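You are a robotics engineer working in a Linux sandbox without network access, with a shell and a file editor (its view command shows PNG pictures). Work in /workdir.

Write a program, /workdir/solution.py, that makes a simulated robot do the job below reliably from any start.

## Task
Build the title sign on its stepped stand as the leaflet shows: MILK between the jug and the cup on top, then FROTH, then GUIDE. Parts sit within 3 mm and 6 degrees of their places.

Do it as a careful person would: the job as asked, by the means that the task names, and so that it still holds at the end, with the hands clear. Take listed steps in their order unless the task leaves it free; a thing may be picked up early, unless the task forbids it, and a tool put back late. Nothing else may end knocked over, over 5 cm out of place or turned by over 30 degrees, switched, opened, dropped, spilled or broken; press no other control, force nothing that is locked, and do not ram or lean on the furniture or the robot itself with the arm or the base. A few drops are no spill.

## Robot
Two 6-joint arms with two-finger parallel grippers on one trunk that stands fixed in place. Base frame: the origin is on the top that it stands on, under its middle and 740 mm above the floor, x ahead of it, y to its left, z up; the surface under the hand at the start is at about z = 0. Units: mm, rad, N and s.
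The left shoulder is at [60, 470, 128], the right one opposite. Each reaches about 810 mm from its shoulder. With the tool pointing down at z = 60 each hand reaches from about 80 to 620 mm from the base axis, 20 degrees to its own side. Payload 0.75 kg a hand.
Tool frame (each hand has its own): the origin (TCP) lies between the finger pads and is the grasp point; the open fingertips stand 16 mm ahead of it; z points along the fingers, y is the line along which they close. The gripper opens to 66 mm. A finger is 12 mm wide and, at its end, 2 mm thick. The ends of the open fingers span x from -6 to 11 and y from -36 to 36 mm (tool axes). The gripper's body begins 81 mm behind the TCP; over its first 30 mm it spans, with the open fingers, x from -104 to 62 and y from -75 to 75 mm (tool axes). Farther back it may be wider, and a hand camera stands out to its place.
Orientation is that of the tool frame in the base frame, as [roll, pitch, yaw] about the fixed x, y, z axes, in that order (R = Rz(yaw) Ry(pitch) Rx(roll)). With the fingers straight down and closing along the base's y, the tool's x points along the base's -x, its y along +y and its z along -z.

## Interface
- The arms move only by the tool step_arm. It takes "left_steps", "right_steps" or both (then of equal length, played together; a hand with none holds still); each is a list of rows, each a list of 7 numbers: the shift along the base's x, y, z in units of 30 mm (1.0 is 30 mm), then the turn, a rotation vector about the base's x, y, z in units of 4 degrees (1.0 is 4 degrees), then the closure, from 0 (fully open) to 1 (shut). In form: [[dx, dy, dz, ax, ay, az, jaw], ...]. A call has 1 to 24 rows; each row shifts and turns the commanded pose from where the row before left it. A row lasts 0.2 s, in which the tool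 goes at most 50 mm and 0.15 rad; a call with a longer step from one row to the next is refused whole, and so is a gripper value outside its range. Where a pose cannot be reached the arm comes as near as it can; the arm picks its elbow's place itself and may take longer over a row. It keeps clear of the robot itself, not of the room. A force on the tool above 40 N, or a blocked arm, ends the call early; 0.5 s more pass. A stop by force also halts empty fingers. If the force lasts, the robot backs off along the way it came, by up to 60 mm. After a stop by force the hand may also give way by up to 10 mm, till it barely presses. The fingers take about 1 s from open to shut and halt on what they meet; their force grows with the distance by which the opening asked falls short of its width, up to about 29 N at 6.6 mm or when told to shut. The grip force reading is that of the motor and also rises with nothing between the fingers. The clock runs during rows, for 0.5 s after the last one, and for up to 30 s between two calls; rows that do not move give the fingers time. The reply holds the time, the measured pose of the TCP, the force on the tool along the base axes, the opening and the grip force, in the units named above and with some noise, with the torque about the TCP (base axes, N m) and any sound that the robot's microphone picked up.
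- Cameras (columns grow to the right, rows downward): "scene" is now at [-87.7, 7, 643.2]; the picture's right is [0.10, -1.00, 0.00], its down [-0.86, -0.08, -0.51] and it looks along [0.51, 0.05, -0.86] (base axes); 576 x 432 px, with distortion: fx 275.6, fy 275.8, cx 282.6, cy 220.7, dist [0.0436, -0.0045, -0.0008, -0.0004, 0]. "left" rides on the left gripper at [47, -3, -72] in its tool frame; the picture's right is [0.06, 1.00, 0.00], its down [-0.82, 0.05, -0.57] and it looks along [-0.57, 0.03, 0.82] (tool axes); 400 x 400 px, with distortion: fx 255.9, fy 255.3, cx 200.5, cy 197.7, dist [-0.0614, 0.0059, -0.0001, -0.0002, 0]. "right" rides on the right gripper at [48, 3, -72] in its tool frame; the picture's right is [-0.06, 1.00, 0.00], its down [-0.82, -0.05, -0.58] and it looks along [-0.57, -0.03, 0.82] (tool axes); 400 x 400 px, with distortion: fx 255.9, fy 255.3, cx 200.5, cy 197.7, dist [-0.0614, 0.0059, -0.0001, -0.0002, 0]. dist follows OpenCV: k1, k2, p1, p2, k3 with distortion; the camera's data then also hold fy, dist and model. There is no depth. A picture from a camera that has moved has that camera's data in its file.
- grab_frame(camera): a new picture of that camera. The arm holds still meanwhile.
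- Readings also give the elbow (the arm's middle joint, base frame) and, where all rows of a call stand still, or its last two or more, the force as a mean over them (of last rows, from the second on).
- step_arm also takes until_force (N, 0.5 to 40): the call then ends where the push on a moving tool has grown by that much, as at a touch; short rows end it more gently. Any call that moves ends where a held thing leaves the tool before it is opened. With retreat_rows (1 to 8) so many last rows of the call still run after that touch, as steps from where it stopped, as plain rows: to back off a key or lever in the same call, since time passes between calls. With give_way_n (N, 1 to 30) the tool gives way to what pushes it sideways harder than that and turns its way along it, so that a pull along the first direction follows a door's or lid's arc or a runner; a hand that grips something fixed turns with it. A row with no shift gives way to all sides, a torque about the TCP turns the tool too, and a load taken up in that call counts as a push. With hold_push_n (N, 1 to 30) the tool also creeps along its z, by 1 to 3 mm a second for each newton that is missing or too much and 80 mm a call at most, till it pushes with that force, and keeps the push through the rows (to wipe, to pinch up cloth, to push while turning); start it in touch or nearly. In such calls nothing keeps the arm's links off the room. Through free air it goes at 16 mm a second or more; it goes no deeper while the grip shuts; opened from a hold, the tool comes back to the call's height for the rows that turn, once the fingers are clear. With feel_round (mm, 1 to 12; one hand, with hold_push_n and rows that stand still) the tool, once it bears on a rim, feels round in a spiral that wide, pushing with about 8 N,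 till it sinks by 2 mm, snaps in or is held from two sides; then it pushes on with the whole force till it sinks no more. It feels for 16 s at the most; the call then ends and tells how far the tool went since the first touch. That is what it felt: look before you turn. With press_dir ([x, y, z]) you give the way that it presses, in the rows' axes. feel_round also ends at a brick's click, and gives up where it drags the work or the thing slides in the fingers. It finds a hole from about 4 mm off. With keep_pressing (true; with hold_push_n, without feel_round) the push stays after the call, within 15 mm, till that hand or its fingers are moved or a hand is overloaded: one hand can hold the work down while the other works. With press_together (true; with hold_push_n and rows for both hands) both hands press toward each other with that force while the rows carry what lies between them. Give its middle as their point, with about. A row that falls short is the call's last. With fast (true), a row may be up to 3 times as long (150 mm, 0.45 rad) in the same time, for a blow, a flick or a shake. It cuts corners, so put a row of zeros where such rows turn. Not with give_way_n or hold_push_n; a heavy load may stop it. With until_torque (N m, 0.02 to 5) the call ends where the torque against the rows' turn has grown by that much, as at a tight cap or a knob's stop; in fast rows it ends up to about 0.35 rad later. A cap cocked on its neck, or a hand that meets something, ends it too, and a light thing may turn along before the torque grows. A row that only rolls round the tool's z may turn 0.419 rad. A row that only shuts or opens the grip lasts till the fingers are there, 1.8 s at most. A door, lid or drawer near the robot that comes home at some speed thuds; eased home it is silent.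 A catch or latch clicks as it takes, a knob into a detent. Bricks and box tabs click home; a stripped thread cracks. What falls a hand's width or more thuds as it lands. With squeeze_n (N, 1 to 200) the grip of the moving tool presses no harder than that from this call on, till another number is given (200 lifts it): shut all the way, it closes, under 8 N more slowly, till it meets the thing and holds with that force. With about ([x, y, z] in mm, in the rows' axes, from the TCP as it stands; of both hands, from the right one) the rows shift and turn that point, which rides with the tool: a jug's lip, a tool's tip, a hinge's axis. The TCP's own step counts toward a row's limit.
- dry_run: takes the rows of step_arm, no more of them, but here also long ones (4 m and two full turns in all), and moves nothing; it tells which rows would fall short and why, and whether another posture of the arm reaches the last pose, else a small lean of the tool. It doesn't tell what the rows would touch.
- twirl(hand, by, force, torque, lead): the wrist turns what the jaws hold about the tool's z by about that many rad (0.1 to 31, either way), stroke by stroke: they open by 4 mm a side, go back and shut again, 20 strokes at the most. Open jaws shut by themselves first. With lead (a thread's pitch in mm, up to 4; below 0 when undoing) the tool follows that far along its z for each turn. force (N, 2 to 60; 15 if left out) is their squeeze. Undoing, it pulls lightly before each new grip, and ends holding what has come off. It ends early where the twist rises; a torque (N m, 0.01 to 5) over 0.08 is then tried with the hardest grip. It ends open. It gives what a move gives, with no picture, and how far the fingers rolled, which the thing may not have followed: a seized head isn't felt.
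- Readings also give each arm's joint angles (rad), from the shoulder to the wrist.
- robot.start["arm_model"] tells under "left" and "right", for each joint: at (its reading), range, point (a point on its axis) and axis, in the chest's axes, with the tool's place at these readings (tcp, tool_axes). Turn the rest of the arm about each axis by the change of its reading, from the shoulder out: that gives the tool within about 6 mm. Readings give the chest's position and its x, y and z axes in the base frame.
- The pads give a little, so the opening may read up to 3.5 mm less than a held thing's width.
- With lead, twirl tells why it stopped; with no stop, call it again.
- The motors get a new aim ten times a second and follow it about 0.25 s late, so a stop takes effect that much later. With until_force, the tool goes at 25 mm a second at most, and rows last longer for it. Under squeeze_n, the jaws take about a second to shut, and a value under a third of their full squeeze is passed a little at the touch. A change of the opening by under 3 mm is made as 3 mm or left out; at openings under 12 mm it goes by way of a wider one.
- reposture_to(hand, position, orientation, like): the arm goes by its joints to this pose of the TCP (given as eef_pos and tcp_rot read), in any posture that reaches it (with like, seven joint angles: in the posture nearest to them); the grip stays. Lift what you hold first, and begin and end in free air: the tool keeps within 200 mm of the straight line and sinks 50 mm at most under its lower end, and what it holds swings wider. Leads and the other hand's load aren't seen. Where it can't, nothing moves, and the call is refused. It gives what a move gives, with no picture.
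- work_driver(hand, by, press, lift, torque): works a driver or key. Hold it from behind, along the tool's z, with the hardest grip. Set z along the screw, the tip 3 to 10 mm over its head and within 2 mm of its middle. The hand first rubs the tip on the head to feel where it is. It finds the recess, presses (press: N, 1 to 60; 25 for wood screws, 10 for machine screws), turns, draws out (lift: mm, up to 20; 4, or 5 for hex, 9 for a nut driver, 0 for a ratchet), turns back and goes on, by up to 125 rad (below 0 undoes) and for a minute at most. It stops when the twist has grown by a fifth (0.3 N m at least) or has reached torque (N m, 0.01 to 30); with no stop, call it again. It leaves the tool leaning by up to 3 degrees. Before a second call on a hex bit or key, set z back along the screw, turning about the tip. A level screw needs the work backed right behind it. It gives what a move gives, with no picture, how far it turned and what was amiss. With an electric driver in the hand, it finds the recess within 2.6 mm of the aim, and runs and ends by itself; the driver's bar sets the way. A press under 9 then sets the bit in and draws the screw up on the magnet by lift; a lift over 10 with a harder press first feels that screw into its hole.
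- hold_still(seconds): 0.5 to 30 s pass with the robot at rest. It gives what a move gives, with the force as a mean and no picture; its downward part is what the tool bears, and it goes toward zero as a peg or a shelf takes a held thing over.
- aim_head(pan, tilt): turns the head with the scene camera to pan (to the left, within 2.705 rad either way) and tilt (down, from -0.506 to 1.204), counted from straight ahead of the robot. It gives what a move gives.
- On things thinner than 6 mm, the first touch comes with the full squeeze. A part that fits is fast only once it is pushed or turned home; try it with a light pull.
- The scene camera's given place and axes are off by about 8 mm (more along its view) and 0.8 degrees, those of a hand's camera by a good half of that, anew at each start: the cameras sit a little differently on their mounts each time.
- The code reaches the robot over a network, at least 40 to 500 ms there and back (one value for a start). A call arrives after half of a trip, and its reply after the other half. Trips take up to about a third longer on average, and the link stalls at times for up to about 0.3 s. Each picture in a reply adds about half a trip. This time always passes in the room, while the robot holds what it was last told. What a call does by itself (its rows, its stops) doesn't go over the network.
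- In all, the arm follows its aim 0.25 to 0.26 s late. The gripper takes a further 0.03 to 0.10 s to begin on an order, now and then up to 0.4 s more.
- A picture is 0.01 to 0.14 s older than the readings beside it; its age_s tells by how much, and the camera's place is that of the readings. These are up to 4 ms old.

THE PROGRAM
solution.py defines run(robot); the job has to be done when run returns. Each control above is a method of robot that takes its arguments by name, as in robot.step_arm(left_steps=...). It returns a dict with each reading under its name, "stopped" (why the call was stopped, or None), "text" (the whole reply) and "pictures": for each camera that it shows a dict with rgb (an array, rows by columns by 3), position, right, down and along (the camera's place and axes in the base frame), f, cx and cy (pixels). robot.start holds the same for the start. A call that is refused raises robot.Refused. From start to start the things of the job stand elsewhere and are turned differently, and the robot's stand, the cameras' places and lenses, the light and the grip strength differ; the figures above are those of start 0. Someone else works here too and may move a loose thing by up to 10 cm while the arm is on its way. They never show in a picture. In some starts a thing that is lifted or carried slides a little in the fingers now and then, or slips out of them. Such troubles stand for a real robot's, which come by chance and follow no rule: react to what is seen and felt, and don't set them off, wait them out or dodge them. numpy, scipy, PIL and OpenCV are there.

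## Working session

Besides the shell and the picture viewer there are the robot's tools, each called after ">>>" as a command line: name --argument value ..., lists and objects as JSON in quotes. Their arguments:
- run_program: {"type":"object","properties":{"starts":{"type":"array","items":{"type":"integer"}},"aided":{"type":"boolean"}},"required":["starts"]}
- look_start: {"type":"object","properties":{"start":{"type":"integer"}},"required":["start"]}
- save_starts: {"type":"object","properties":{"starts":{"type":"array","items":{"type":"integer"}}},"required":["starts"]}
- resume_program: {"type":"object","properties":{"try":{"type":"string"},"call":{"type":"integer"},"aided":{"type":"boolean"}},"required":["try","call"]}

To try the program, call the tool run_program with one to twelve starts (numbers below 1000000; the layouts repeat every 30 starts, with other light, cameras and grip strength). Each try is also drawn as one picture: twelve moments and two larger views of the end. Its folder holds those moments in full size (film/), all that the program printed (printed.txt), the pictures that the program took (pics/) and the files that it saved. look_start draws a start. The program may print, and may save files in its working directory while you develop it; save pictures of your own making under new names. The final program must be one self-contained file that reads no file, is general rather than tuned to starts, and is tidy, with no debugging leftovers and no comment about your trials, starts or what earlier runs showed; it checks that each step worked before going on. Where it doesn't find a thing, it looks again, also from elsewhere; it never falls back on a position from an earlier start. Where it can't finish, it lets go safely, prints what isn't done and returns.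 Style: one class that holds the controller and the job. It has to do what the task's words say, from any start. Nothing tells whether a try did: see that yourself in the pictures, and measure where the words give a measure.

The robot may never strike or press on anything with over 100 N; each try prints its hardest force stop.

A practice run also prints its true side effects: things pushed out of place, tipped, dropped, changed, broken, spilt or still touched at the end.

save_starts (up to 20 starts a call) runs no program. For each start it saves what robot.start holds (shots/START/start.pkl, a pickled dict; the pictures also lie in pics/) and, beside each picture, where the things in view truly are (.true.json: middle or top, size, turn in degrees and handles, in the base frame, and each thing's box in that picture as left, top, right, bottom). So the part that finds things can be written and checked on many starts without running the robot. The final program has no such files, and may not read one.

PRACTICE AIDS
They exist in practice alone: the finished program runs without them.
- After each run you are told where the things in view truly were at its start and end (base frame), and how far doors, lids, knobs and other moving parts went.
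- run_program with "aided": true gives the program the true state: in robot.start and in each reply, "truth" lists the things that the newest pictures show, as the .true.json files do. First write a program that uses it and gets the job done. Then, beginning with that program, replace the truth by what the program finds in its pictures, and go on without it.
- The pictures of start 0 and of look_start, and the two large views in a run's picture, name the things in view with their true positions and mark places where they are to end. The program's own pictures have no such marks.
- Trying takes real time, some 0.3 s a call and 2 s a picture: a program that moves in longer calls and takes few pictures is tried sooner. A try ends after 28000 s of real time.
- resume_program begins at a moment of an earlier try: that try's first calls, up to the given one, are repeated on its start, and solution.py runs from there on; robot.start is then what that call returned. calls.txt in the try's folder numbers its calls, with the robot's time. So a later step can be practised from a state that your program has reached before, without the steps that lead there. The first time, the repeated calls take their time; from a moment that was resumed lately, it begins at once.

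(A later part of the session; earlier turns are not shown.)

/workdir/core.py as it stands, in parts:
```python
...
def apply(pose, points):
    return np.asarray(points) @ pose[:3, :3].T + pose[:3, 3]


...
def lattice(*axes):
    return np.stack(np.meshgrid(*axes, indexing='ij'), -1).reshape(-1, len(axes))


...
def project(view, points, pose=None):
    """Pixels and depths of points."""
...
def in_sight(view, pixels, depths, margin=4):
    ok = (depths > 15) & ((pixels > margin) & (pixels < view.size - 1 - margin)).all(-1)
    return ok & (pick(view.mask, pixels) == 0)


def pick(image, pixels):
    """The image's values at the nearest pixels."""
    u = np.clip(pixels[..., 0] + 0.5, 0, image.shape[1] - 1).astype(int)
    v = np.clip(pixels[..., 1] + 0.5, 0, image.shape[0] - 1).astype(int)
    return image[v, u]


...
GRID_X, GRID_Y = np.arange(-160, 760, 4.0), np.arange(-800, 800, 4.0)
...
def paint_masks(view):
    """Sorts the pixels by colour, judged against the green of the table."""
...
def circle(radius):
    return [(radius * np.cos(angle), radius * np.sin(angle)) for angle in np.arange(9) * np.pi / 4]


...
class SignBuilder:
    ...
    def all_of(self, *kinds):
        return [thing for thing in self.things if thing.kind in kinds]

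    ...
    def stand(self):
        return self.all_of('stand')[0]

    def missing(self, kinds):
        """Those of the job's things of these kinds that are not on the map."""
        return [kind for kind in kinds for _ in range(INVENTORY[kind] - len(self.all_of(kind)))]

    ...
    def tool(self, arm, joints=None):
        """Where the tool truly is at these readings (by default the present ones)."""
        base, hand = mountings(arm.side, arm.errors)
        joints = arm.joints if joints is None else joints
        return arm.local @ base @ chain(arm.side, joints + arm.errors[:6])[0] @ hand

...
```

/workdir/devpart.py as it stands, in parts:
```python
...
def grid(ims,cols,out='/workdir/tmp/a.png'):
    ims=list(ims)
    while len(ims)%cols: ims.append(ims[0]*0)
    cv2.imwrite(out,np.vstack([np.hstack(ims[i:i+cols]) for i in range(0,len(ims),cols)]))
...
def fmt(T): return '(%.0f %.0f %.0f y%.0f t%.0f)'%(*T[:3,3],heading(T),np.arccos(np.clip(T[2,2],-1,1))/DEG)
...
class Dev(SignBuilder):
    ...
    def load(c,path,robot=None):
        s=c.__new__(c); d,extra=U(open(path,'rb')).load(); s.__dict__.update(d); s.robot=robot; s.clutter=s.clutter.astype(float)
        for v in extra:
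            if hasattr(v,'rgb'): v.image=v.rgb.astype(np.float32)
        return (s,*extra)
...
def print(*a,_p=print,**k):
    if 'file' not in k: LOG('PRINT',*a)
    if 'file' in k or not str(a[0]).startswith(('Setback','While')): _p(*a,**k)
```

>>> run_program --starts '[0,1,2,4,7,10,11,12,23,24,27,28]' --aided true

```text
start 0: the program ran to its end; ended at 1265 s after 671 calls; force stops 0; side effects: none; picture: runs/018_start0/film.png
truly, at the start (base frame, mm): stepped sign stand middle [400.0, 3.0, 59.0], turned -94.0 degrees; five-slot rail middle [175.0, 196.0, 8.0], turned -92.0 degrees; letter g middle [406.0, 210.0, 37.0], turned -99.0 degrees; letter u middle [431.0, -273.0, 38.0], turned -54.0 degrees; letter i middle [358.0, 264.0, 38.0], turned -99.0 degrees; letter d middle [428.0, 346.0, 38.0], turned -99.0 degrees; letter e middle [421.0, 301.0, 38.0], turned -99.0 degrees; five-slot rail middle [174.0, -181.0, 8.0], turned 73.0 degrees; letter f middle [413.0, 255.0, 38.0], turned -99.0 degrees; letter r middle [531.0, -314.0, 38.0], turned -54.0 degrees; letter o middle [504.0, -277.0, 37.0], turned -54.0 degrees; letter t middle [404.0, -235.0, 38.0], turned -54.0 degrees; letter h middle [373.0, 355.0, 38.0], turned -99.0 degrees; six-slot rail middle [267.0, 27.0, 8.0], turned -91.0 degrees; wooden jug picture middle [268.0, -293.0, 29.0], turned -178.0 degrees; letter m middle [477.0, -240.0, 38.0], turned -54.0 degrees
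truly, at the end (base frame, mm): stepped sign stand middle [400.0, 3.0, 59.0], turned -94.0 degrees; five-slot rail middle [343.0, 6.0, 22.0], turned 86.0 degrees; letter g middle [349.0, 88.0, 47.0], turned -93.0 degrees; letter u middle [346.0, 47.0, 48.0], turned -93.0 degrees; letter i middle [448.0, 21.0, 140.0], turned -94.0 degrees; letter d middle [341.0, -35.0, 48.0], turned -93.0 degrees; letter e middle [338.0, -76.0, 48.0], turned -94.0 degrees; five-slot rail middle [396.0, 3.0, 68.0], turned 86.0 degrees; letter f middle [401.0, 85.0, 94.0], turned -93.0 degrees; letter r middle [399.0, 44.0, 94.0], turned -94.0 degrees; letter o middle [396.0, 3.0, 93.0], turned -94.0 degrees; letter t middle [393.0, -38.0, 94.0], turned -94.0 degrees; letter h middle [391.0, -79.0, 94.0], turned -92.0 degrees; six-slot rail middle [447.0, 1.0, 114.0], turned -94.0 degrees; wooden jug picture middle [454.0, 103.0, 140.0], turned -94.0 degrees; letter m middle [451.0, 62.0, 140.0], turned -93.0 degrees
The sign is built.
t 1264.5 calls 671 views 192 cpu 112

start 1: the program ran to its end; ended at 1651 s after 786 calls; force stops 5, the hardest at 52 N; side effects: none; picture: runs/018_start1/film.png
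truly, at the start (base frame, mm): stepped sign stand middle [427.0, -98.0, 59.0], turned -92.0 degrees; five-slot rail middle [215.0, 70.0, 8.0], turned -90.0 degrees; letter g middle [384.0, 149.0, 37.0], turned -94.0 degrees; letter u middle [392.0, -345.0, 38.0], turned -86.0 degrees; letter i middle [331.0, 199.0, 38.0], turned -94.0 degrees; letter d middle [394.0, 287.0, 38.0], turned -94.0 degrees; letter e middle [390.0, 241.0, 38.0], turned -94.0 degrees; five-slot rail middle [117.0, -104.0, 8.0], turned -101.0 degrees; letter f middle [387.0, 195.0, 38.0], turned -94.0 degrees; letter r middle [412.0, -508.0, 29.0], turned -136.0 degrees; letter o middle [451.0, -387.0, 37.0], turned -86.0 degrees; letter t middle [389.0, -299.0, 38.0], turned -86.0 degrees; letter h middle [338.0, 291.0, 38.0], turned -94.0 degrees; six-slot rail middle [296.0, -124.0, 8.0], turned -93.0 degrees; wooden jug picture middle [244.0, -264.0, 29.0], turned 104.0 degrees; letter m middle [448.0, -341.0, 38.0], turned -86.0 degrees
truly, at the end (base frame, mm): stepped sign stand middle [426.0, -98.0, 59.0], turned -91.0 degrees; five-slot rail middle [421.0, -98.0, 68.0], turned -91.0 degrees; letter g middle [371.0, -15.0, 47.0], turned -91.0 degrees; letter u middle [370.0, -56.0, 48.0], turned -92.0 degrees; letter i middle [369.0, -98.0, 48.0], turned -91.0 degrees; letter d middle [367.0, -138.0, 48.0], turned -91.0 degrees; letter e middle [366.0, -179.0, 48.0], turned -92.0 degrees; five-slot rail middle [369.0, -97.0, 22.0], turned -91.0 degrees; letter f middle [423.0, -17.0, 94.0], turned -91.0 degrees; letter r middle [422.0, -58.0, 94.0], turned -92.0 degrees; letter o middle [421.0, -98.0, 93.0], turned -92.0 degrees; letter t middle [419.0, -140.0, 94.0], turned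 -92.0 degrees; letter h middle [419.0, -180.0, 94.0], turned -92.0 degrees; six-slot rail middle [473.0, -99.0, 114.0], turned -92.0 degrees; wooden jug picture middle [476.0, 3.0, 140.0], turned -92.0 degrees; letter m middle [475.0, -38.0, 140.0], turned -92.0 degrees
Not in place: cup
t 1651.1 calls 786 views 240 cpu 150

start 2: the program ran to its end; ended at 1492 s after 912 calls; force stops 0; side effects: none; picture: runs/018_start2/film.png
truly, at the start (base frame, mm): stepped sign stand middle [405.0, -23.0, 59.0], turned -86.0 degrees; five-slot rail middle [208.0, 124.0, 8.0], turned -87.0 degrees; letter g middle [462.0, 191.0, 37.0], turned -81.0 degrees; letter u middle [392.0, -291.0, 38.0], turned -86.0 degrees; letter i middle [399.0, 227.0, 38.0], turned -81.0 degrees; letter d middle [440.0, 327.0, 38.0], turned -81.0 degrees; letter e middle [447.0, 282.0, 38.0], turned -81.0 degrees; five-slot rail middle [111.0, -20.0, 8.0], turned 74.0 degrees; letter f middle [454.0, 236.0, 38.0], turned -81.0 degrees; letter r middle [325.0, -448.0, 29.0], turned -33.0 degrees; letter o middle [451.0, -332.0, 37.0], turned -86.0 degrees; letter t middle [388.0, -245.0, 38.0], turned -86.0 degrees; letter h middle [384.0, 318.0, 38.0], turned -81.0 degrees; six-slot rail middle [275.0, -3.0, 8.0], turned 87.0 degrees; wooden jug picture middle [159.0, -298.0, 29.0], turned 67.0 degrees; letter m middle [448.0, -286.0, 38.0], turned -86.0 degrees
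truly, at the end (base frame, mm): stepped sign stand middle [406.0, -24.0, 59.0], turned -85.0 degrees; five-slot rail middle [349.0, -29.0, 22.0], turned -85.0 degrees; letter g middle [342.0, 53.0, 47.0], turned -85.0 degrees; letter u middle [345.0, 12.0, 48.0], turned -85.0 degrees; letter i middle [451.0, 0.0, 140.0], turned -85.0 degrees; letter d middle [352.0, -70.0, 48.0], turned -85.0 degrees; letter e middle [355.0, -110.0, 48.0], turned -85.0 degrees; five-slot rail middle [401.0, -25.0, 68.0], turned 95.0 degrees; letter f middle [394.0, 57.0, 94.0], turned -85.0 degrees; letter r middle [398.0, 16.0, 94.0], turned -85.0 degrees; letter o middle [401.0, -24.0, 93.0], turned -85.0 degrees; letter t middle [404.0, -65.0, 94.0], turned -85.0 degrees; letter h middle [408.0, -107.0, 94.0], turned -85.0 degrees; six-slot rail middle [452.0, -20.0, 114.0], turned 95.0 degrees; wooden jug picture middle [444.0, 81.0, 140.0], turned -85.0 degrees; letter m middle [447.0, 41.0, 140.0], turned -85.0 degrees
The sign is built.
t 1491.5 calls 912 views 239 cpu 132

start 4: the program ran to its end; ended at 2255 s after 1326 calls; force stops 0; side effects: none; picture: runs/018_start4/film.png
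truly, at the start (base frame, mm): stepped sign stand middle [393.0, -87.0, 59.0], turned -94.0 degrees; five-slot rail middle [296.0, 268.0, 8.0], turned -97.0 degrees; letter g middle [456.0, 131.0, 37.0], turned -79.0 degrees; letter u middle [342.0, -341.0, 38.0], turned -74.0 degrees; letter i middle [392.0, 165.0, 38.0], turned -79.0 degrees; letter d middle [429.0, 266.0, 38.0], turned -79.0 degrees; letter e middle [438.0, 221.0, 38.0], turned -79.0 degrees; five-slot rail middle [105.0, -247.0, 8.0], turned 136.0 degrees; letter f middle [447.0, 176.0, 38.0], turned -79.0 degrees; letter r middle [422.0, -475.0, 29.0], turned 19.0 degrees; letter o middle [408.0, -370.0, 37.0], turned -74.0 degrees; letter t middle [329.0, -296.0, 38.0], turned -74.0 degrees; letter h middle [374.0, 255.0, 38.0], turned -79.0 degrees; six-slot rail middle [186.0, 193.0, 8.0], turned -81.0 degrees; wooden jug picture middle [182.0, -384.0, 29.0], turned 25.0 degrees; letter m middle [396.0, -326.0, 38.0], turned -74.0 degrees
truly, at the end (base frame, mm): stepped sign stand middle [393.0, -93.0, 59.0], turned -96.0 degrees; five-slot rail middle [388.0, -92.0, 68.0], turned -96.0 degrees; letter g middle [346.0, -5.0, 47.0], turned -96.0 degrees; letter u middle [341.0, -46.0, 48.0], turned -96.0 degrees; letter i middle [337.0, -87.0, 48.0], turned -96.0 degrees; letter d middle [333.0, -127.0, 48.0], turned -96.0 degrees; letter e middle [328.0, -168.0, 48.0], turned -96.0 degrees; five-slot rail middle [337.0, -87.0, 22.0], turned 84.0 degrees; letter f middle [396.0, -11.0, 94.0], turned -96.0 degrees; letter r middle [392.0, -52.0, 94.0], turned -95.0 degrees; letter o middle [388.0, -92.0, 93.0], turned -96.0 degrees; letter t middle [385.0, -133.0, 94.0], turned -96.0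 degrees; letter h middle [381.0, -174.0, 94.0], turned -95.0 degrees; six-slot rail middle [440.0, -98.0, 114.0], turned -96.0 degrees; wooden jug picture middle [450.0, 4.0, 140.0], turned -96.0 degrees; letter m middle [446.0, -37.0, 140.0], turned -96.0 degrees
Not in place: D
t 2255.4 calls 1326 views 342 cpu 189

start 7: the program ran to its end; ended at 2344 s after 1254 calls; force stops 3, the hardest at 40 N; side effects: none; picture: runs/018_start7/film.png
truly, at the start (base frame, mm): stepped sign stand middle [397.0, -92.0, 59.0], turned -90.0 degrees; five-slot rail middle [196.0, 199.0, 8.0], turned -65.0 degrees; letter g middle [479.0, 115.0, 37.0], turned -126.0 degrees; letter u middle [390.0, -331.0, 38.0], turned -88.0 degrees; letter i middle [461.0, 186.0, 38.0], turned -126.0 degrees; letter d middle [560.0, 227.0, 38.0], turned -126.0 degrees; letter e middle [533.0, 190.0, 38.0], turned -126.0 degrees; five-slot rail middle [135.0, -175.0, 8.0], turned 97.0 degrees; letter f middle [506.0, 153.0, 38.0], turned -126.0 degrees; letter o middle [448.0, -375.0, 37.0], turned -88.0 degrees; letter t middle [388.0, -285.0, 38.0], turned -88.0 degrees; letter h middle [515.0, 260.0, 38.0], turned -126.0 degrees; six-slot rail middle [269.0, -150.0, 8.0], turned -87.0 degrees; wooden jug picture middle [328.0, -527.0, 29.0], turned -131.0 degrees; letter m middle [446.0, -329.0, 38.0], turned -88.0 degrees; letter i middle [488.0, 223.0, 38.0], turned -126.0 degrees
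truly, at the end (base frame, mm): stepped sign stand middle [396.0, -93.0, 59.0], turned -88.0 degrees; five-slot rail middle [391.0, -94.0, 68.0], turned -88.0 degrees; letter g middle [336.0, -12.0, 47.0], turned -89.0 degrees; letter u middle [337.0, -53.0, 48.0], turned -89.0 degrees; letter i middle [443.0, -70.0, 140.0], turned -88.0 degrees; letter d middle [339.0, -135.0, 48.0], turned -88.0 degrees; letter e middle [340.0, -176.0, 48.0], turned -89.0 degrees; five-slot rail middle [338.0, -94.0, 22.0], turned 92.0 degrees; letter f middle [389.0, -12.0, 94.0], turned -88.0 degrees; letter r middle [390.0, -53.0, 94.0], turned -88.0 degrees; letter o middle [391.0, -93.0, 93.0], turned -88.0 degrees; letter t middle [392.0, -134.0, 94.0], turned -88.0 degrees; letter h middle [393.0, -176.0, 94.0], turned -88.0 degrees; six-slot rail middle [443.0, -91.0, 114.0], turned -88.0 degrees; wooden jug picture middle [441.0, 11.0, 140.0], turned -88.0 degrees; letter m middle [442.0, -30.0, 140.0], turned -88.0 degrees
Not in place: G, E
t 2344.2 calls 1254 views 329 cpu 244

start 10: the program ran to its end; ended at 1976 s after 1131 calls; force stops 0; side effects: none; picture: runs/018_start10/film.png
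truly, at the start (base frame, mm): stepped sign stand middle [308.0, 14.0, 59.0], turned -93.0 degrees; five-slot rail middle [125.0, 105.0, 8.0], turned 92.0 degrees; letter g middle [331.0, 255.0, 37.0], turned -79.0 degrees; letter u middle [318.0, -230.0, 38.0], turned -96.0 degrees; letter i middle [267.0, 289.0, 38.0], turned -79.0 degrees; letter d middle [304.0, 390.0, 38.0], turned -79.0 degrees; letter e middle [313.0, 345.0, 38.0], turned -79.0 degrees; five-slot rail middle [108.0, -288.0, 8.0], turned 162.0 degrees; letter f middle [322.0, 300.0, 38.0], turned -79.0 degrees; letter r middle [426.0, -425.0, 29.0], turned 111.0 degrees; letter o middle [369.0, -281.0, 37.0], turned -96.0 degrees; letter t middle [322.0, -184.0, 38.0], turned -96.0 degrees; letter h middle [249.0, 379.0, 38.0], turned -79.0 degrees; six-slot rail middle [184.0, 63.0, 8.0], turned -94.0 degrees; wooden jug picture middle [96.0, -103.0, 29.0], turned 53.0 degrees; letter m middle [373.0, -235.0, 38.0], turned -96.0 degrees
truly, at the end (base frame, mm): stepped sign stand middle [308.0, 14.0, 59.0], turned -93.0 degrees; five-slot rail middle [250.0, 16.0, 22.0], turned 87.0 degrees; letter g middle [327.0, 257.0, 37.0], turned -80.0 degrees; letter u middle [314.0, -233.0, 38.0], turned -95.0 degrees; letter i middle [357.0, 32.0, 140.0], turned -93.0 degrees; letter d middle [303.0, 393.0, 38.0], turned -80.0 degrees; letter e middle [310.0, 347.0, 38.0], turned -80.0 degrees; five-slot rail middle [303.0, 13.0, 68.0], turned -93.0 degrees; letter f middle [185.0, 479.0, 6.0], turned -180.0 degrees; letter r middle [305.0, 54.0, 94.0], turned -93.0 degrees; letter o middle [303.0, 13.0, 93.0], turned -93.0 degrees; letter t middle [301.0, -28.0, 94.0], turned -93.0 degrees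; letter h middle [248.0, 383.0, 38.0], turned -80.0 degrees; six-slot rail middle [355.0, 11.0, 114.0], turned -93.0 degrees; wooden jug picture middle [360.0, 114.0, 140.0], turned -93.0 degrees; letter m middle [359.0, 73.0, 140.0], turned -93.0 degrees
Not in place: F, H, I, U, D, G, E
t 1976.3 calls 1131 views 384 cpu 586

start 11: the program ran to its end; ended at 1529 s after 1001 calls; force stops 4, the hardest at 64 N; side effects: none; picture: runs/018_start11/film.png
truly, at the start (base frame, mm): stepped sign stand middle [362.0, -30.0, 59.0], turned -84.0 degrees; five-slot rail middle [105.0, 40.0, 8.0], turned -89.0 degrees; letter g middle [430.0, 197.0, 37.0], turned -117.0 degrees; letter u middle [304.0, -281.0, 38.0], turned -99.0 degrees; letter i middle [401.0, 264.0, 38.0], turned -117.0 degrees; letter d middle [492.0, 321.0, 38.0], turned -117.0 degrees; letter e middle [471.0, 280.0, 38.0], turned -117.0 degrees; five-slot rail middle [94.0, -334.0, 8.0], turned 9.0 degrees; letter f middle [451.0, 239.0, 38.0], turned -117.0 degrees; letter r middle [415.0, -342.0, 29.0], turned 107.0 degrees; letter o middle [353.0, -335.0, 37.0], turned -99.0 degrees; letter t middle [312.0, -236.0, 38.0], turned -99.0 degrees; letter h middle [442.0, 346.0, 38.0], turned -117.0 degrees; six-slot rail middle [219.0, 63.0, 8.0], turned -99.0 degrees; wooden jug picture middle [186.0, -134.0, 29.0], turned -179.0 degrees; letter m middle [360.0, -290.0, 38.0], turned -99.0 degrees
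truly, at the end (base frame, mm): stepped sign stand middle [370.0, -30.0, 59.0], turned -81.0 degrees; five-slot rail middle [313.0, -39.0, 22.0], turned -81.0 degrees; letter g middle [301.0, 42.0, 47.0], turned -81.0 degrees; letter u middle [307.0, 1.0, 48.0], turned -81.0 degrees; letter i middle [414.0, -2.0, 140.0], turned -81.0 degrees; letter d middle [320.0, -80.0, 48.0], turned -80.0 degrees; letter e middle [326.0, -120.0, 48.0], turned -81.0 degrees; five-slot rail middle [366.0, -31.0, 68.0], turned -81.0 degrees; letter f middle [353.0, 50.0, 94.0], turned -80.0 degrees; letter r middle [359.0, 10.0, 94.0], turned -81.0 degrees; letter o middle [365.0, -31.0, 93.0], turned -81.0 degrees; letter t middle [372.0, -71.0, 94.0], turned -81.0 degrees; letter h middle [378.0, -112.0, 94.0], turned -81.0 degrees; six-slot rail middle [417.0, -22.0, 114.0], turned -81.0 degrees; wooden jug picture middle [401.0, 78.0, 140.0], turned -81.0 degrees; letter m middle [408.0, 38.0, 140.0], turned -81.0 degrees
The sign is built.
t 1528.7 calls 1001 views 266 cpu 181

start 12: the program ran to its end; ended at 1675 s after 965 calls; force stops 0; side effects: none; picture: runs/018_start12/film.png
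truly, at the start (base frame, mm): stepped sign stand middle [408.0, -96.0, 59.0], turned -82.0 degrees; five-slot rail middle [164.0, 165.0, 8.0], turned -31.0 degrees; letter g middle [422.0, 162.0, 37.0], turned -99.0 degrees; letter u middle [302.0, -351.0, 38.0], turned -89.0 degrees; letter i middle [374.0, 216.0, 38.0], turned -99.0 degrees; letter d middle [443.0, 298.0, 38.0], turned -99.0 degrees; letter e middle [436.0, 253.0, 38.0], turned -99.0 degrees; five-slot rail middle [151.0, -110.0, 8.0], turned -100.0 degrees; letter f middle [429.0, 207.0, 38.0], turned -99.0 degrees; letter r middle [511.0, -363.0, 29.0], turned -26.0 degrees; letter o middle [359.0, -396.0, 37.0], turned -89.0 degrees; letter t middle [302.0, -305.0, 38.0], turned -89.0 degrees; letter h middle [388.0, 307.0, 38.0], turned -99.0 degrees; six-slot rail middle [245.0, -102.0, 8.0], turned -83.0 degrees; wooden jug picture middle [500.0, -294.0, 29.0], turned -36.0 degrees; letter m middle [358.0, -350.0, 38.0], turned -89.0 degrees
truly, at the end (base frame, mm): stepped sign stand middle [405.0, -102.0, 59.0], turned -84.0 degrees; five-slot rail middle [399.0, -103.0, 68.0], turned -84.0 degrees; letter g middle [339.0, -27.0, 47.0], turned -83.0 degrees; letter u middle [343.0, -68.0, 48.0], turned -84.0 degrees; letter i middle [450.0, -77.0, 140.0], turned -85.0 degrees; letter d middle [352.0, -149.0, 48.0], turned -84.0 degrees; letter e middle [357.0, -190.0, 48.0], turned -84.0 degrees; five-slot rail middle [348.0, -108.0, 22.0], turned -84.0 degrees; letter f middle [391.0, -22.0, 94.0], turned -83.0 degrees; letter r middle [395.0, -62.0, 94.0], turned -85.0 degrees; letter o middle [400.0, -103.0, 93.0], turned -84.0 degrees; letter t middle [404.0, -144.0, 94.0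], turned -83.0 degrees; letter h middle [408.0, -185.0, 94.0], turned -85.0 degrees; six-slot rail middle [452.0, -98.0, 114.0], turned -84.0 degrees; wooden jug picture middle [441.0, 4.0, 140.0], turned -84.0 degrees; letter m middle [445.0, -37.0, 140.0], turned -83.0 degrees
The sign is built.
t 1675.3 calls 965 views 244 cpu 137

start 23: the program ran to its end; ended at 1600 s after 827 calls; force stops 0; side effects: none; picture: runs/018_start23/film.png
truly, at the start (base frame, mm): stepped sign stand middle [396.0, -79.0, 59.0], turned -84.0 degrees; five-slot rail middle [116.0, -158.0, 8.0], turned 70.0 degrees; letter g middle [361.0, 124.0, 37.0], turned -119.0 degrees; letter u middle [437.0, -318.0, 38.0], turned -98.0 degrees; letter i middle [334.0, 191.0, 38.0], turned -119.0 degrees; letter d middle [428.0, 245.0, 38.0], turned -119.0 degrees; letter e middle [406.0, 204.0, 38.0], turned -119.0 degrees; five-slot rail middle [217.0, -228.0, 8.0], turned -93.0 degrees; letter f middle [384.0, 164.0, 38.0], turned -119.0 degrees; letter r middle [426.0, -483.0, 6.0], turned 133.0 degrees; letter o middle [486.0, -371.0, 37.0], turned -98.0 degrees; letter t middle [443.0, -273.0, 38.0], turned -98.0 degrees; letter h middle [379.0, 272.0, 38.0], turned -119.0 degrees; six-slot rail middle [275.0, -90.0, 8.0], turned -90.0 degrees; wooden jug picture middle [627.0, -408.0, 29.0], turned 92.0 degrees; letter m middle [492.0, -326.0, 38.0], turned -98.0 degrees
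truly, at the end (base frame, mm): stepped sign stand middle [396.0, -79.0, 59.0], turned -84.0 degrees; five-slot rail middle [392.0, -80.0, 68.0], turned 96.0 degrees; letter g middle [331.0, -4.0, 47.0], turned -84.0 degrees; letter u middle [335.0, -45.0, 48.0], turned -85.0 degrees; letter i middle [440.0, -54.0, 140.0], turned -84.0 degrees; letter d middle [343.0, -126.0, 48.0], turned -84.0 degrees; letter e middle [347.0, -167.0, 48.0], turned -84.0 degrees; five-slot rail middle [339.0, -85.0, 22.0], turned -84.0 degrees; letter f middle [383.0, 2.0, 94.0], turned -84.0 degrees; letter r middle [388.0, -39.0, 94.0], turned -85.0 degrees; letter o middle [392.0, -79.0, 93.0], turned -84.0 degrees; letter t middle [396.0, -120.0, 94.0], turned -84.0 degrees; letter h middle [400.0, -161.0, 94.0], turned -84.0 degrees; six-slot rail middle [442.0, -74.0, 114.0], turned -84.0 degrees; wooden jug picture middle [432.0, 28.0, 140.0], turned -84.0 degrees; letter m middle [436.0, -13.0, 140.0], turned -84.0 degrees
The sign is built.
t 1599.7 calls 827 views 232 cpu 149

start 24: the program ran to its end; ended at 2293 s after 1307 calls; force stops 9, the hardest at 173 N; side effects: none; picture: runs/018_start24/film.png
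truly, at the start (base frame, mm): stepped sign stand middle [257.0, 57.0, 59.0], turned -94.0 degrees; five-slot rail middle [111.0, 123.0, 8.0], turned 85.0 degrees; letter g middle [354.0, 314.0, 37.0], turned -63.0 degrees; letter u middle [226.0, -182.0, 38.0], turned -92.0 degrees; letter i middle [283.0, 330.0, 38.0], turned -63.0 degrees; letter d middle [291.0, 437.0, 38.0], turned -63.0 degrees; letter e middle [312.0, 396.0, 38.0], turned -63.0 degrees; five-slot rail middle [34.0, -203.0, 8.0], turned 63.0 degrees; letter f middle [333.0, 355.0, 38.0], turned -63.0 degrees; letter r middle [292.0, -356.0, 6.0], turned 3.0 degrees; letter o middle [280.0, -230.0, 37.0], turned -92.0 degrees; letter t middle [227.0, -136.0, 38.0], turned -92.0 degrees; letter h middle [241.0, 412.0, 38.0], turned -63.0 degrees; six-slot rail middle [-28.0, 231.0, 8.0], turned 94.0 degrees; wooden jug picture middle [375.0, -283.0, 29.0], turned -7.0 degrees; letter m middle [282.0, -184.0, 38.0], turned -92.0 degrees
truly, at the end (base frame, mm): stepped sign stand middle [258.0, 57.0, 59.0], turned -94.0 degrees; five-slot rail middle [201.0, 61.0, 22.0], turned 86.0 degrees; letter g middle [207.0, 142.0, 47.0], turned -94.0 degrees; letter u middle [204.0, 101.0, 48.0], turned -94.0 degrees; letter i middle [306.0, 74.0, 140.0], turned -94.0 degrees; letter d middle [198.0, 19.0, 48.0], turned -94.0 degrees; letter e middle [195.0, -22.0, 48.0], turned -95.0 degrees; five-slot rail middle [252.0, 57.0, 68.0], turned 86.0 degrees; letter f middle [258.0, 139.0, 94.0], turned -95.0 degrees; letter r middle [255.0, 98.0, 94.0], turned -95.0 degrees; letter o middle [252.0, 57.0, 93.0], turned -95.0 degrees; letter t middle [249.0, 16.0, 94.0], turned -94.0 degrees; letter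 h middle [246.0, -25.0, 94.0], turned -94.0 degrees; six-slot rail middle [305.0, 54.0, 114.0], turned 86.0 degrees; wooden jug picture middle [312.0, 155.0, 140.0], turned -94.0 degrees; letter m middle [309.0, 115.0, 140.0], turned -95.0 degrees
Not in place: cup
t 2292.5 calls 1307 views 375 cpu 234

start 27: the program ran to its end; ended at 1533 s after 848 calls; force stops 0; side effects: none; picture: runs/018_start27/film.png
truly, at the start (base frame, mm): stepped sign stand middle [392.0, -32.0, 59.0], turned -88.0 degrees; five-slot rail middle [223.0, 251.0, 8.0], turned -36.0 degrees; letter g middle [514.0, 214.0, 37.0], turned -72.0 degrees; letter u middle [381.0, -349.0, 38.0], turned -74.0 degrees; letter i middle [447.0, 241.0, 38.0], turned -72.0 degrees; letter d middle [473.0, 345.0, 38.0], turned -72.0 degrees; letter e middle [487.0, 302.0, 38.0], turned -72.0 degrees; five-slot rail middle [213.0, -226.0, 8.0], turned -95.0 degrees; letter f middle [500.0, 258.0, 38.0], turned -72.0 degrees; letter r middle [460.0, -422.0, 38.0], turned -74.0 degrees; letter o middle [448.0, -378.0, 37.0], turned -74.0 degrees; letter t middle [369.0, -305.0, 38.0], turned -74.0 degrees; letter h middle [419.0, 328.0, 38.0], turned -72.0 degrees; six-slot rail middle [275.0, -36.0, 8.0], turned -91.0 degrees; wooden jug picture middle [42.0, -137.0, 29.0], turned -57.0 degrees; letter m middle [435.0, -334.0, 38.0], turned -74.0 degrees
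truly, at the end (base frame, mm): stepped sign stand middle [392.0, -31.0, 59.0], turned -88.0 degrees; five-slot rail middle [387.0, -31.0, 68.0], turned -88.0 degrees; letter g middle [333.0, 48.0, 47.0], turned -88.0 degrees; letter u middle [334.0, 7.0, 48.0], turned -89.0 degrees; letter i middle [335.0, -34.0, 48.0], turned -89.0 degrees; letter d middle [336.0, -74.0, 48.0], turned -89.0 degrees; letter e middle [338.0, -116.0, 48.0], turned -88.0 degrees; five-slot rail middle [335.0, -34.0, 22.0], turned -89.0 degrees; letter f middle [385.0, 50.0, 94.0], turned -88.0 degrees; letter r middle [386.0, 10.0, 94.0], turned -88.0 degrees; letter o middle [387.0, -31.0, 93.0], turned -88.0 degrees; letter t middle [388.0, -72.0, 94.0], turned -88.0 degrees; letter h middle [389.0, -113.0, 94.0], turned -88.0 degrees; six-slot rail middle [439.0, -30.0, 114.0], turned -88.0 degrees; wooden jug picture middle [437.0, 73.0, 140.0], turned -88.0 degrees; letter m middle [438.0, 31.0, 140.0], turned -88.0 degrees
The sign is built.
t 1532.9 calls 848 views 235 cpu 130

start 28: the program ran to its end; ended at 1635 s after 846 calls; force stops 0; side effects: none; picture: runs/018_start28/film.png
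truly, at the start (base frame, mm): stepped sign stand middle [416.0, 5.0, 59.0], turned -92.0 degrees; five-slot rail middle [145.0, 175.0, 8.0], turned -94.0 degrees; letter g middle [465.0, 280.0, 37.0], turned -56.0 degrees; letter u middle [408.0, -254.0, 38.0], turned -93.0 degrees; letter i middle [393.0, 287.0, 38.0], turned -56.0 degrees; letter d middle [389.0, 394.0, 38.0], turned -56.0 degrees; letter e middle [414.0, 356.0, 38.0], turned -56.0 degrees; five-slot rail middle [200.0, -182.0, 8.0], turned -102.0 degrees; letter f middle [440.0, 318.0, 38.0], turned -56.0 degrees; letter r middle [457.0, -435.0, 29.0], turned -107.0 degrees; letter o middle [462.0, -303.0, 37.0], turned -93.0 degrees; letter t middle [411.0, -208.0, 38.0], turned -93.0 degrees; letter h middle [342.0, 363.0, 38.0], turned -56.0 degrees; six-slot rail middle [280.0, -4.0, 8.0], turned -88.0 degrees; wooden jug picture middle [308.0, -315.0, 29.0], turned 78.0 degrees; letter m middle [464.0, -257.0, 38.0], turned -93.0 degrees
truly, at the end (base frame, mm): stepped sign stand middle [417.0, 4.0, 59.0], turned -91.0 degrees; five-slot rail middle [360.0, 4.0, 22.0], turned 89.0 degrees; letter g middle [362.0, 86.0, 47.0], turned -91.0 degrees; letter u middle [361.0, 46.0, 48.0], turned -92.0 degrees; letter i middle [360.0, 4.0, 48.0], turned -91.0 degrees; letter d middle [359.0, -37.0, 48.0], turned -91.0 degrees; letter e middle [358.0, -78.0, 48.0], turned -92.0 degrees; five-slot rail middle [412.0, 3.0, 68.0], turned -91.0 degrees; letter f middle [414.0, 85.0, 94.0], turned -91.0 degrees; letter r middle [413.0, 44.0, 94.0], turned -91.0 degrees; letter o middle [412.0, 3.0, 93.0], turned -92.0 degrees; letter t middle [411.0, -37.0, 94.0], turned -91.0 degrees; letter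 h middle [411.0, -79.0, 94.0], turned -90.0 degrees; six-slot rail middle [464.0, 2.0, 114.0], turned -91.0 degrees; wooden jug picture middle [467.0, 104.0, 140.0], turned -91.0 degrees; letter m middle [466.0, 64.0, 140.0], turned -91.0 degrees
The sign is built.
t 1635.3 calls 846 views 235 cpu 132
```

```bash
cd /workdir
python st.py '018_start24' '!|STOP' | cut -c1-260; python st.py '018_start1' '!|STOP'; python st.py '018_start11' '!|STOP'; python st.py '018_start7' '!|STOP'; grep -h STOP runs/018_start24/log.txt | cut -c1-170
```

```text
== 018_start24
c327 v89 cup r f1/38: !out of reach@91
c341 v94 cup r f1/39: ?held.52@97 ?held.53@98 ?held.52@99 ?held.39@100 10 o9 o9 ?held.47@101 9 o9 o9 ?held.41@102 4 -0 =.30 OFF@104 !the cup is not to be seen@104 !searching: no place to look from@113 !searching: no place to look 
c1021 v260 E l f-1/0: 4 0 =.85 =.80 =.82 =.72 =.73 =.77 =.87 =.72 =.74 =.83 =.81 =.00 =.74 =.00 =.80 =.73 =.71 =.80 =.72 =.00 =.70 =.73 =.78 =.65 =.71 =.84 =.77 =.72 =.77 =.83 =.88 =.71 =.78 =.88 =.86 =.61 =.63 =.74 =.80 =.70 =.67
== 018_start1
c276 v77 jug r f1/38: 7 1 =.78 !no way to bring the cup to@85 !no way to bring the cup to@88 !no way to bring the cup to@91 !no way to bring the cup to@94 !no way to bring the cup to@97 !no way to bring the cup to@100
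c572 v171 G l f-1/10: ?held.53@175 !out of reach@175
c594 v178 G l f-1/10: !out of reach@178
c600 v181 G l f-1/10: !out of reach@181
c714 v214 cup r f-1/0: STOP717 !the arm was stopped: stopped in row@215
c725 v218 cup r f-1/0: STOP728 !the arm was stopped: stopped in row@219
c736 v222 cup r SPOT f-1/0: STOP738 !the arm was stopped: stopped in row@222
c747 v225 cup r SPOT f-1/0: STOP749 !the arm was stopped: stopped in row@225 !no way to bring the cup to@228
c763 v231 cup r f1/62: STOP768 !the arm was stopped: stopped in row@232 =.77 =.82 =.80 =.84 =.82 =.84 =.83 =.80 =.79 =.86 =.63 OFF@239 =.82 =.72 =.78 =.80 =.80 =.75 =.81 =.00 =.83 =.65 =.74 =.81 =.83 =.80 =.74 =.81 =.84 =.68 =.83 
== 018_start11
c341 v79 cup r SPOT f0/45: STOP350 !the arm was stopped: stopped in row@81 !no way to bring the cup to@84
c364 v87 cup r SPOT f0/90: STOP365 !the arm was stopped: stopped in row@87
c373 v90 cup r SPOT f0/45: ?cu.00@90 !the cup is not where it was@90
c398 v101 cup r SPOT f0/45: STOP401 !the arm was stopped: stopped in row@102
c409 v105 cup r SPOT f0/45: STOP417 !the arm was stopped: stopped in row@107
c417 v107 O r f1/10: 4 2 o2 5 3 o2 6 3 o3 5 3 o3 !the O does not go into its@120
c480 v123 O r f1/10: 6 3 o3 5 4 o4 6 5 o4 5 5 o5 !the O does not go into its@133
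c536 v136 O r f1/10: 4 4 o4 5 4 o4 5 4 o4 6 4 o4 !the O does not go into its@146
c953 v250 cup r f1/0: 6 1 o1 =.80 =.78 =.79 =.58 =.83 =.80 =.84 =.83 =.78 =.77 =.79 =.00 =.83 =.78 =.76 =.81 =.81 =.75 =.70 =.00 =.71 =.71 =.72 =.76 =.80 =.81 =.77 =.82 =.85 =.77 =.82 =.89 =.88 =.80 =.79 =.82 =.86 =.73 =.75 =.83 =
== 018_start7
c80 v25 rail5 r f1/30: 8 o8 o8 o8 o8 o7 9 13 o13 o7 o6 o7 o6 8 11 o8 o8 o7 o8 o8 10 12 o13 o12 o9 o8 o8 11 !the rail does not go over its@42
c178 v45 rail5 r f1/30: 13 o13 o12 o9 o8 o8 10 13 o13 o10 o9 o8 o8 9 11 o9 o6 o5 o5 o5 6 ?st.24@55 !the stand is not where it was@55
c531 v129 cup r f-1/0: ?held.53@134 ?held.50@135 13 o13 o10 ?held.49@136 12 o12 o11 ?held.53@137 15 o14 o12 ?held.50@138 5 3 o3 !the cup does not go into its@139
c890 v218 G l f-1/7: 13 !out of reach@224
c921 v227 G l f-1/7: !out of reach@227
c927 v230 G l SPOT f-1/7: 2 ?G.00@232 !the G did not stay as it@232
c966 v245 G l SPOT f0/45: STOP971 !the arm was stopped: stopped in row@246
c980 v249 G r SPOT f0/45: !the fingers did not get down around@251
c1001 v254 G l SPOT f0/45: STOP1005 !the arm was stopped: stopped in row@255
c1025 v260 E r f1/0: 6 0 =.83 =.75 =.76 =.81 =.79 =.83 =.85 =.80 =.80 =.75 =.81 =.73 =.78 =.72 =.74 =.77 =.76 =.67 =.70 =.00 =.76 =.00 =.71 =.74 =.70 =.64 =.72 =.76 =.79 =.77 =.75 =.77 =.79 =.67 =.83 =.81 =.79 =.79 =.83 =.72 =.81 
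c1109 v284 G r SPOT f0/45: !the fingers did not get down around@286
c1129 v289 G l SPOT f0/45: STOP1133 !the arm was stopped: stopped in row@290
c1165 v298 G r f1/0: 5 2 o2 =.82 =.75 =.80 =.78 =.77 =.77 =.82 =.80 =.80 =.77 =.79 =.73 =.80 =.73 =.75 =.77 =.78 =.67 =.70 =.00 =.79 =.00 =.69 =.71 =.70 =.63 =.73 =.74 =.77 =.77 =.75 =.76 =.81 =.67 =.83 =.81 =.81 =.81 =.83 =.70 =.
c1211 v313 I r f-1/0: 3 0 =.83 =.74 =.75 =.76 =.80 =.82 =.84 =.81 =.82 =.75 =.81 =.74 =.80 =.73 =.76 =.76 =.77 =.70 =.68 =.00 =.77 =.00 =.72 =.72 =.71 =.64 =.71 =.78 OFF@328 =.78 =.78 =.74 =.79 =.79 =.67 =.82 =.80 =.80 =.81 =.82 =
STOP call 422 stopped in row 19 (left hand): the force on the tool passed its limit at 73 N (the readings are from after the stop); the commanded pose is now the me
STOP call 474 stopped in row 10 (left hand): the force on the tool passed its limit at 40 N (the readings are from after the stop); the commanded pose is now the me
STOP call 508 stopped in row 19 (left hand): the force on the tool passed its limit at 89 N (the readings are from after the stop); the commanded pose is now the me
STOP call 1089 stopped in row 19 (left hand): the force on the tool passed its limit at 149 N (the readings are from after the stop); the commanded pose is now the m
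STOP call 1130 stopped in row 19 (left hand): the force on the tool passed its limit at 118 N (the readings are from after the stop); the commanded pose is now the m
STOP call 1169 stopped in row 18 (left hand): the force on the tool passed its limit at 173 N (the readings are from after the stop); the commanded pose is now the m
STOP call 1207 stopped in row 18 (left hand): the force on the tool passed its limit at 109 N (the readings are from after the stop); the commanded pose is now the m
STOP call 1247 stopped in row 19 (left hand): the force on the tool passed its limit at 89 N (the readings are from after the stop); the commanded pose is now the me
STOP call 1290 stopped in row 14 (left hand): the force on the tool passed its limit at 71 N (the readings are from after the stop); the commanded pose is now the me
```

```bash
cd /workdir && for c in 422 474 508 1089 1169 1290; do grep -B3 -A1 "STOP call $c " runs/018_start24/log.txt | cut -c1-150; echo; done; grep -n "^ *1169\|^1169\|1168" runs/018_start24/calls.txt | cut -c1-400 | head; ls runs/018_start24 | grep -v "^[vd][0-9]\|^plan" 
```

```text
PRINT While searching: no place to look from
  view 118 l find_pieces c419 t783 sc 0.66 [-0.  -0.2 -0.2  0.1 -0.   0.1] low:
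  view 119 l find_pieces c421 t787 sc 0.80 [ 0.2 -0.1 -0.1 -0.2  0.  -0. ] low:
STOP call 422 stopped in row 19 (left hand): the force on the tool passed its limit at 73 N (the readings are from after the stop); the commanded pose
PRINT While searching: the arm was stopped: stopped in row 19 (left hand): the force on the tool passed its limit at 73 N (the readings are from after

  view 138 l find_pieces c464 t873 sc 0.79 [-0.1 -0.  -0.1 -0.1 -0.1 -0.1] low:
  view 139 r find_pieces c467 t881 sc 0.66 [ 0.1 -0.2 -0.3 -0.1  0.   0. ] low: stand 0.43/320 jug 0.50/58
  view 140 r find_pieces c469 t884 sc 0.68 [ 0.1 -0.  -0.1  0.1  0.  -0. ] low:
STOP call 474 stopped in row 10 (left hand): the force on the tool passed its limit at 40 N (the readings are from after the stop); the commanded pose
PRINT While searching: the arm was stopped: stopped in row 10 (left hand): the force on the tool passed its limit at 40 N (the readings are from after

PRINT While searching: no place to look from
  view 154 l find_pieces c505 t970 sc 0.51 [-0.  -0.1 -0.1  0.1 -0.   0. ] low:
  view 155 l find_pieces c507 t974 sc 0.80 [ 0.1 -0.   0.1 -0.1 -0.  -0. ] low:
STOP call 508 stopped in row 19 (left hand): the force on the tool passed its limit at 89 N (the readings are from after the stop); the commanded pose
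PRINT While searching: the arm was stopped: stopped in row 19 (left hand): the force on the tool passed its limit at 89 N (the readings are from after

PRINT While searching: no place to look from
  view 285 l find_pieces c1086 t1794 sc 0.71 [-0.1 -0.1 -0.2  0.1 -0.1  0. ] low:
  view 286 l find_pieces c1088 t1798 sc 0.78 [ 0.   0.2  0.2 -0.2 -0.1 -0.1] low:
STOP call 1089 stopped in row 19 (left hand): the force on the tool passed its limit at 149 N (the readings are from after the stop); the commanded po
PRINT While searching: the arm was stopped: stopped in row 19 (left hand): the force on the tool passed its limit at 149 N (the readings are from afte

PRINT While searching: no place to look from
  view 318 l find_pieces c1166 t1972 sc 0.68 [ 0.  -0.1 -0.1  0.  -0.   0. ] low:
  view 319 l find_pieces c1168 t1975 sc 0.77 [-0.1  0.1  0.  -0.1 -0.1 -0.1] low:
STOP call 1169 stopped in row 18 (left hand): the force on the tool passed its limit at 173 N (the readings are from after the stop); the commanded po
PRINT While searching: the arm was stopped: stopped in row 18 (left hand): the force on the tool passed its limit at 173 N (the readings are from afte

PRINT While searching: no place to look from
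  view 365 l find_pieces c1283 t2234 sc 0.71 [-0.  -0.2 -0.2  0.1 -0.1  0. ] low:
  view 366 l find_pieces c1285 t2237 sc 0.77 [ 0.1  0.2  0.  -0.1 -0.1 -0. ] low:
STOP call 1290 stopped in row 14 (left hand): the force on the tool passed its limit at 71 N (the readings are from after the stop); the commanded pos
PRINT While searching: the arm was stopped: stopped in row 14 (left hand): the force on the tool passed its limit at 71 N (the readings are from after

638:638 1168.0 s dry_run
639:639 1168.3 s dry_run
640:640 1168.7 s dry_run
1168:1168 1975.8 s grab_frame
1169:1169 1981.4 s step_arm
calls.txt
end.pkl
film
film.png
log.txt
pics
printed.txt
solution.py
```

View /workdir/runs/018_start24/film.png

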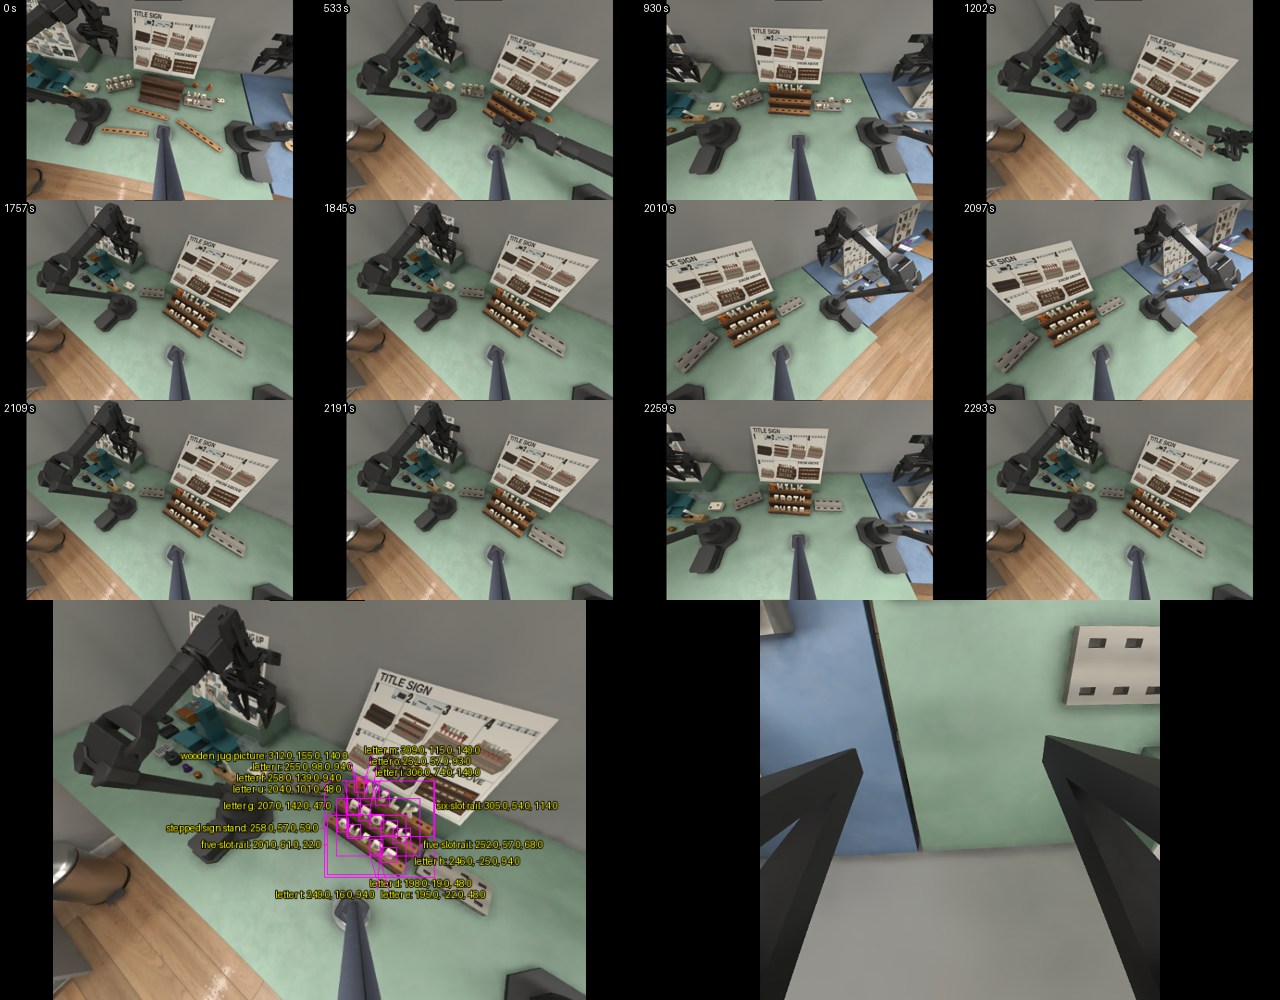

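```bash
cd /workdir && cat > t32.py <<'E'
from harness import *
os.chdir('/workdir/tmp')
def far_edge(views):
    cells=lattice(np.arange(300,1000,4.),GRID_Y[::3],[0]); bare=np.zeros(len(cells),bool)
    for v in views:
        m=paint_masks(v); px,d=project(v,cells); b=cv2.erode((m['green']|m['blue']).astype(np.uint8),np.ones((3,3)))
        bare|=(pick(b,px)>0)&in_sight(v,px,d)
    return cells,bare
ims=[]
for st in (24,1,11,7,10,0):
    run='/workdir/runs/018_start%d/'%st
    vs=[]
    for i in range(3):
        s,v=Dev.load(run+'v%03d.pkl'%i); vs.append(v)
    s=Dev.load(run+'end.pkl')[0]; L=s.all_of('leaflet')[0]
    print(st,'leaflet',fmt(L.pose),'stand',fmt(s.stand.pose))
    cells,bare=far_edge(vs); im=(bare.reshape(-1,len(GRID_Y[::3]))*255).astype(np.uint8)[::-1,::-1]
    im=cv2.cvtColor(cv2.resize(im,(400,175),interpolation=0),cv2.COLOR_GRAY2BGR)
    for p in apply(L.pose,[(-220,-8,0),(220,-8,0),(220,175,0),(-220,175,0)]): cv2.circle(im,(int((800-p[1])/4),int((1000-p[0])/4)),2,(0,0,255),-1)
    ims.append(im)
grid(ims,2)
s,v=Dev.load('/workdir/runs/018_start24/v319.pkl'); s.robot=types.SimpleNamespace(calls=0,time=0)
print(s.tool(s.arms[0])[:3,3])
for i in (118,119,120,139,140,141,285,286,287):
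    s,v=Dev.load('/workdir/runs/018_start24/v%03d.pkl'%i); print(i,[s.tool(a)[:3,3].round() for a in s.arms])
E
python t32.py
```

```text
24 leaflet (380 57 5 y-93 t1) stand (259 55 -1 y-94 t0)
1 leaflet (533 -89 7 y-89 t1) stand (428 -96 -1 y-91 t0)
11 leaflet (478 -41 -2 y-90 t0) stand (370 -30 -1 y-81 t0)
7 leaflet (527 -90 5 y-90 t0) stand (396 -94 -1 y-89 t0)
10 leaflet (433 18 6 y-90 t1) stand (310 10 -1 y-93 t1)
0 leaflet (529 8 4 y-90 t0) stand (401 1 -1 y-94 t0)
[125.46 385.43 225.33]
118 [array([426., 330., 261.]), array([ 229., -469.,  307.])]
119 [array([122., 389., 221.]), array([ 228., -469.,  306.])]
120 [array([225., 474., 305.]), array([ 236., -198.,  221.])]
139 [array([227., 476., 295.]), array([ 236., -202.,  224.])]
140 [array([228., 476., 295.]), array([ 362., -238.,  213.])]
141 [array([  6., 373., 230.]), array([ 229., -467.,  302.])]
285 [array([429., 341., 262.]), array([ 231., -471.,  304.])]
286 [array([119., 383., 222.]), array([ 230., -471.,  303.])]
287 [array([230., 472., 302.]), array([ 363., -244.,  206.])]
```

View /workdir/tmp/a.png

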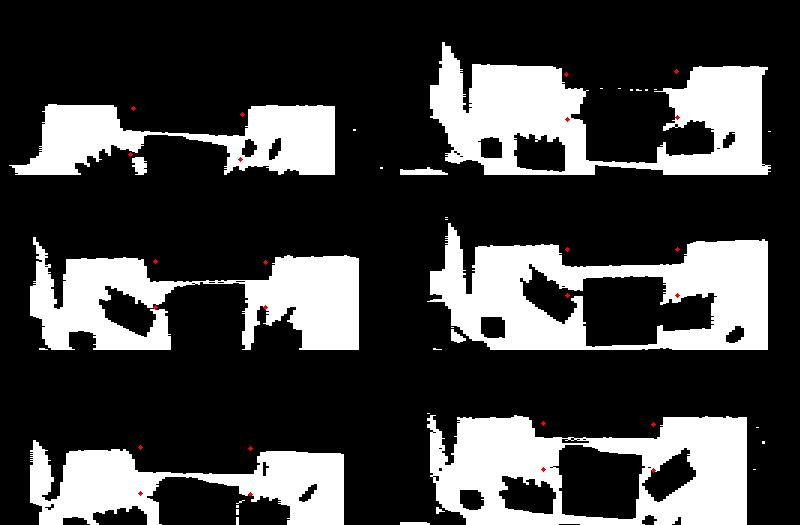

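```bash
cd /workdir && cat > solution.py <<'E'
import cv2
def run(robot):
    s=robot.start
    print(s['text'][:900])
    robot.aim_head(pan=0.5,tilt=0.8)
    cv2.imwrite('stop.png',robot.grab_frame(camera='scene')['pictures']['scene']['rgb'][:,:,::-1])
E
```

```text
(no output)
```

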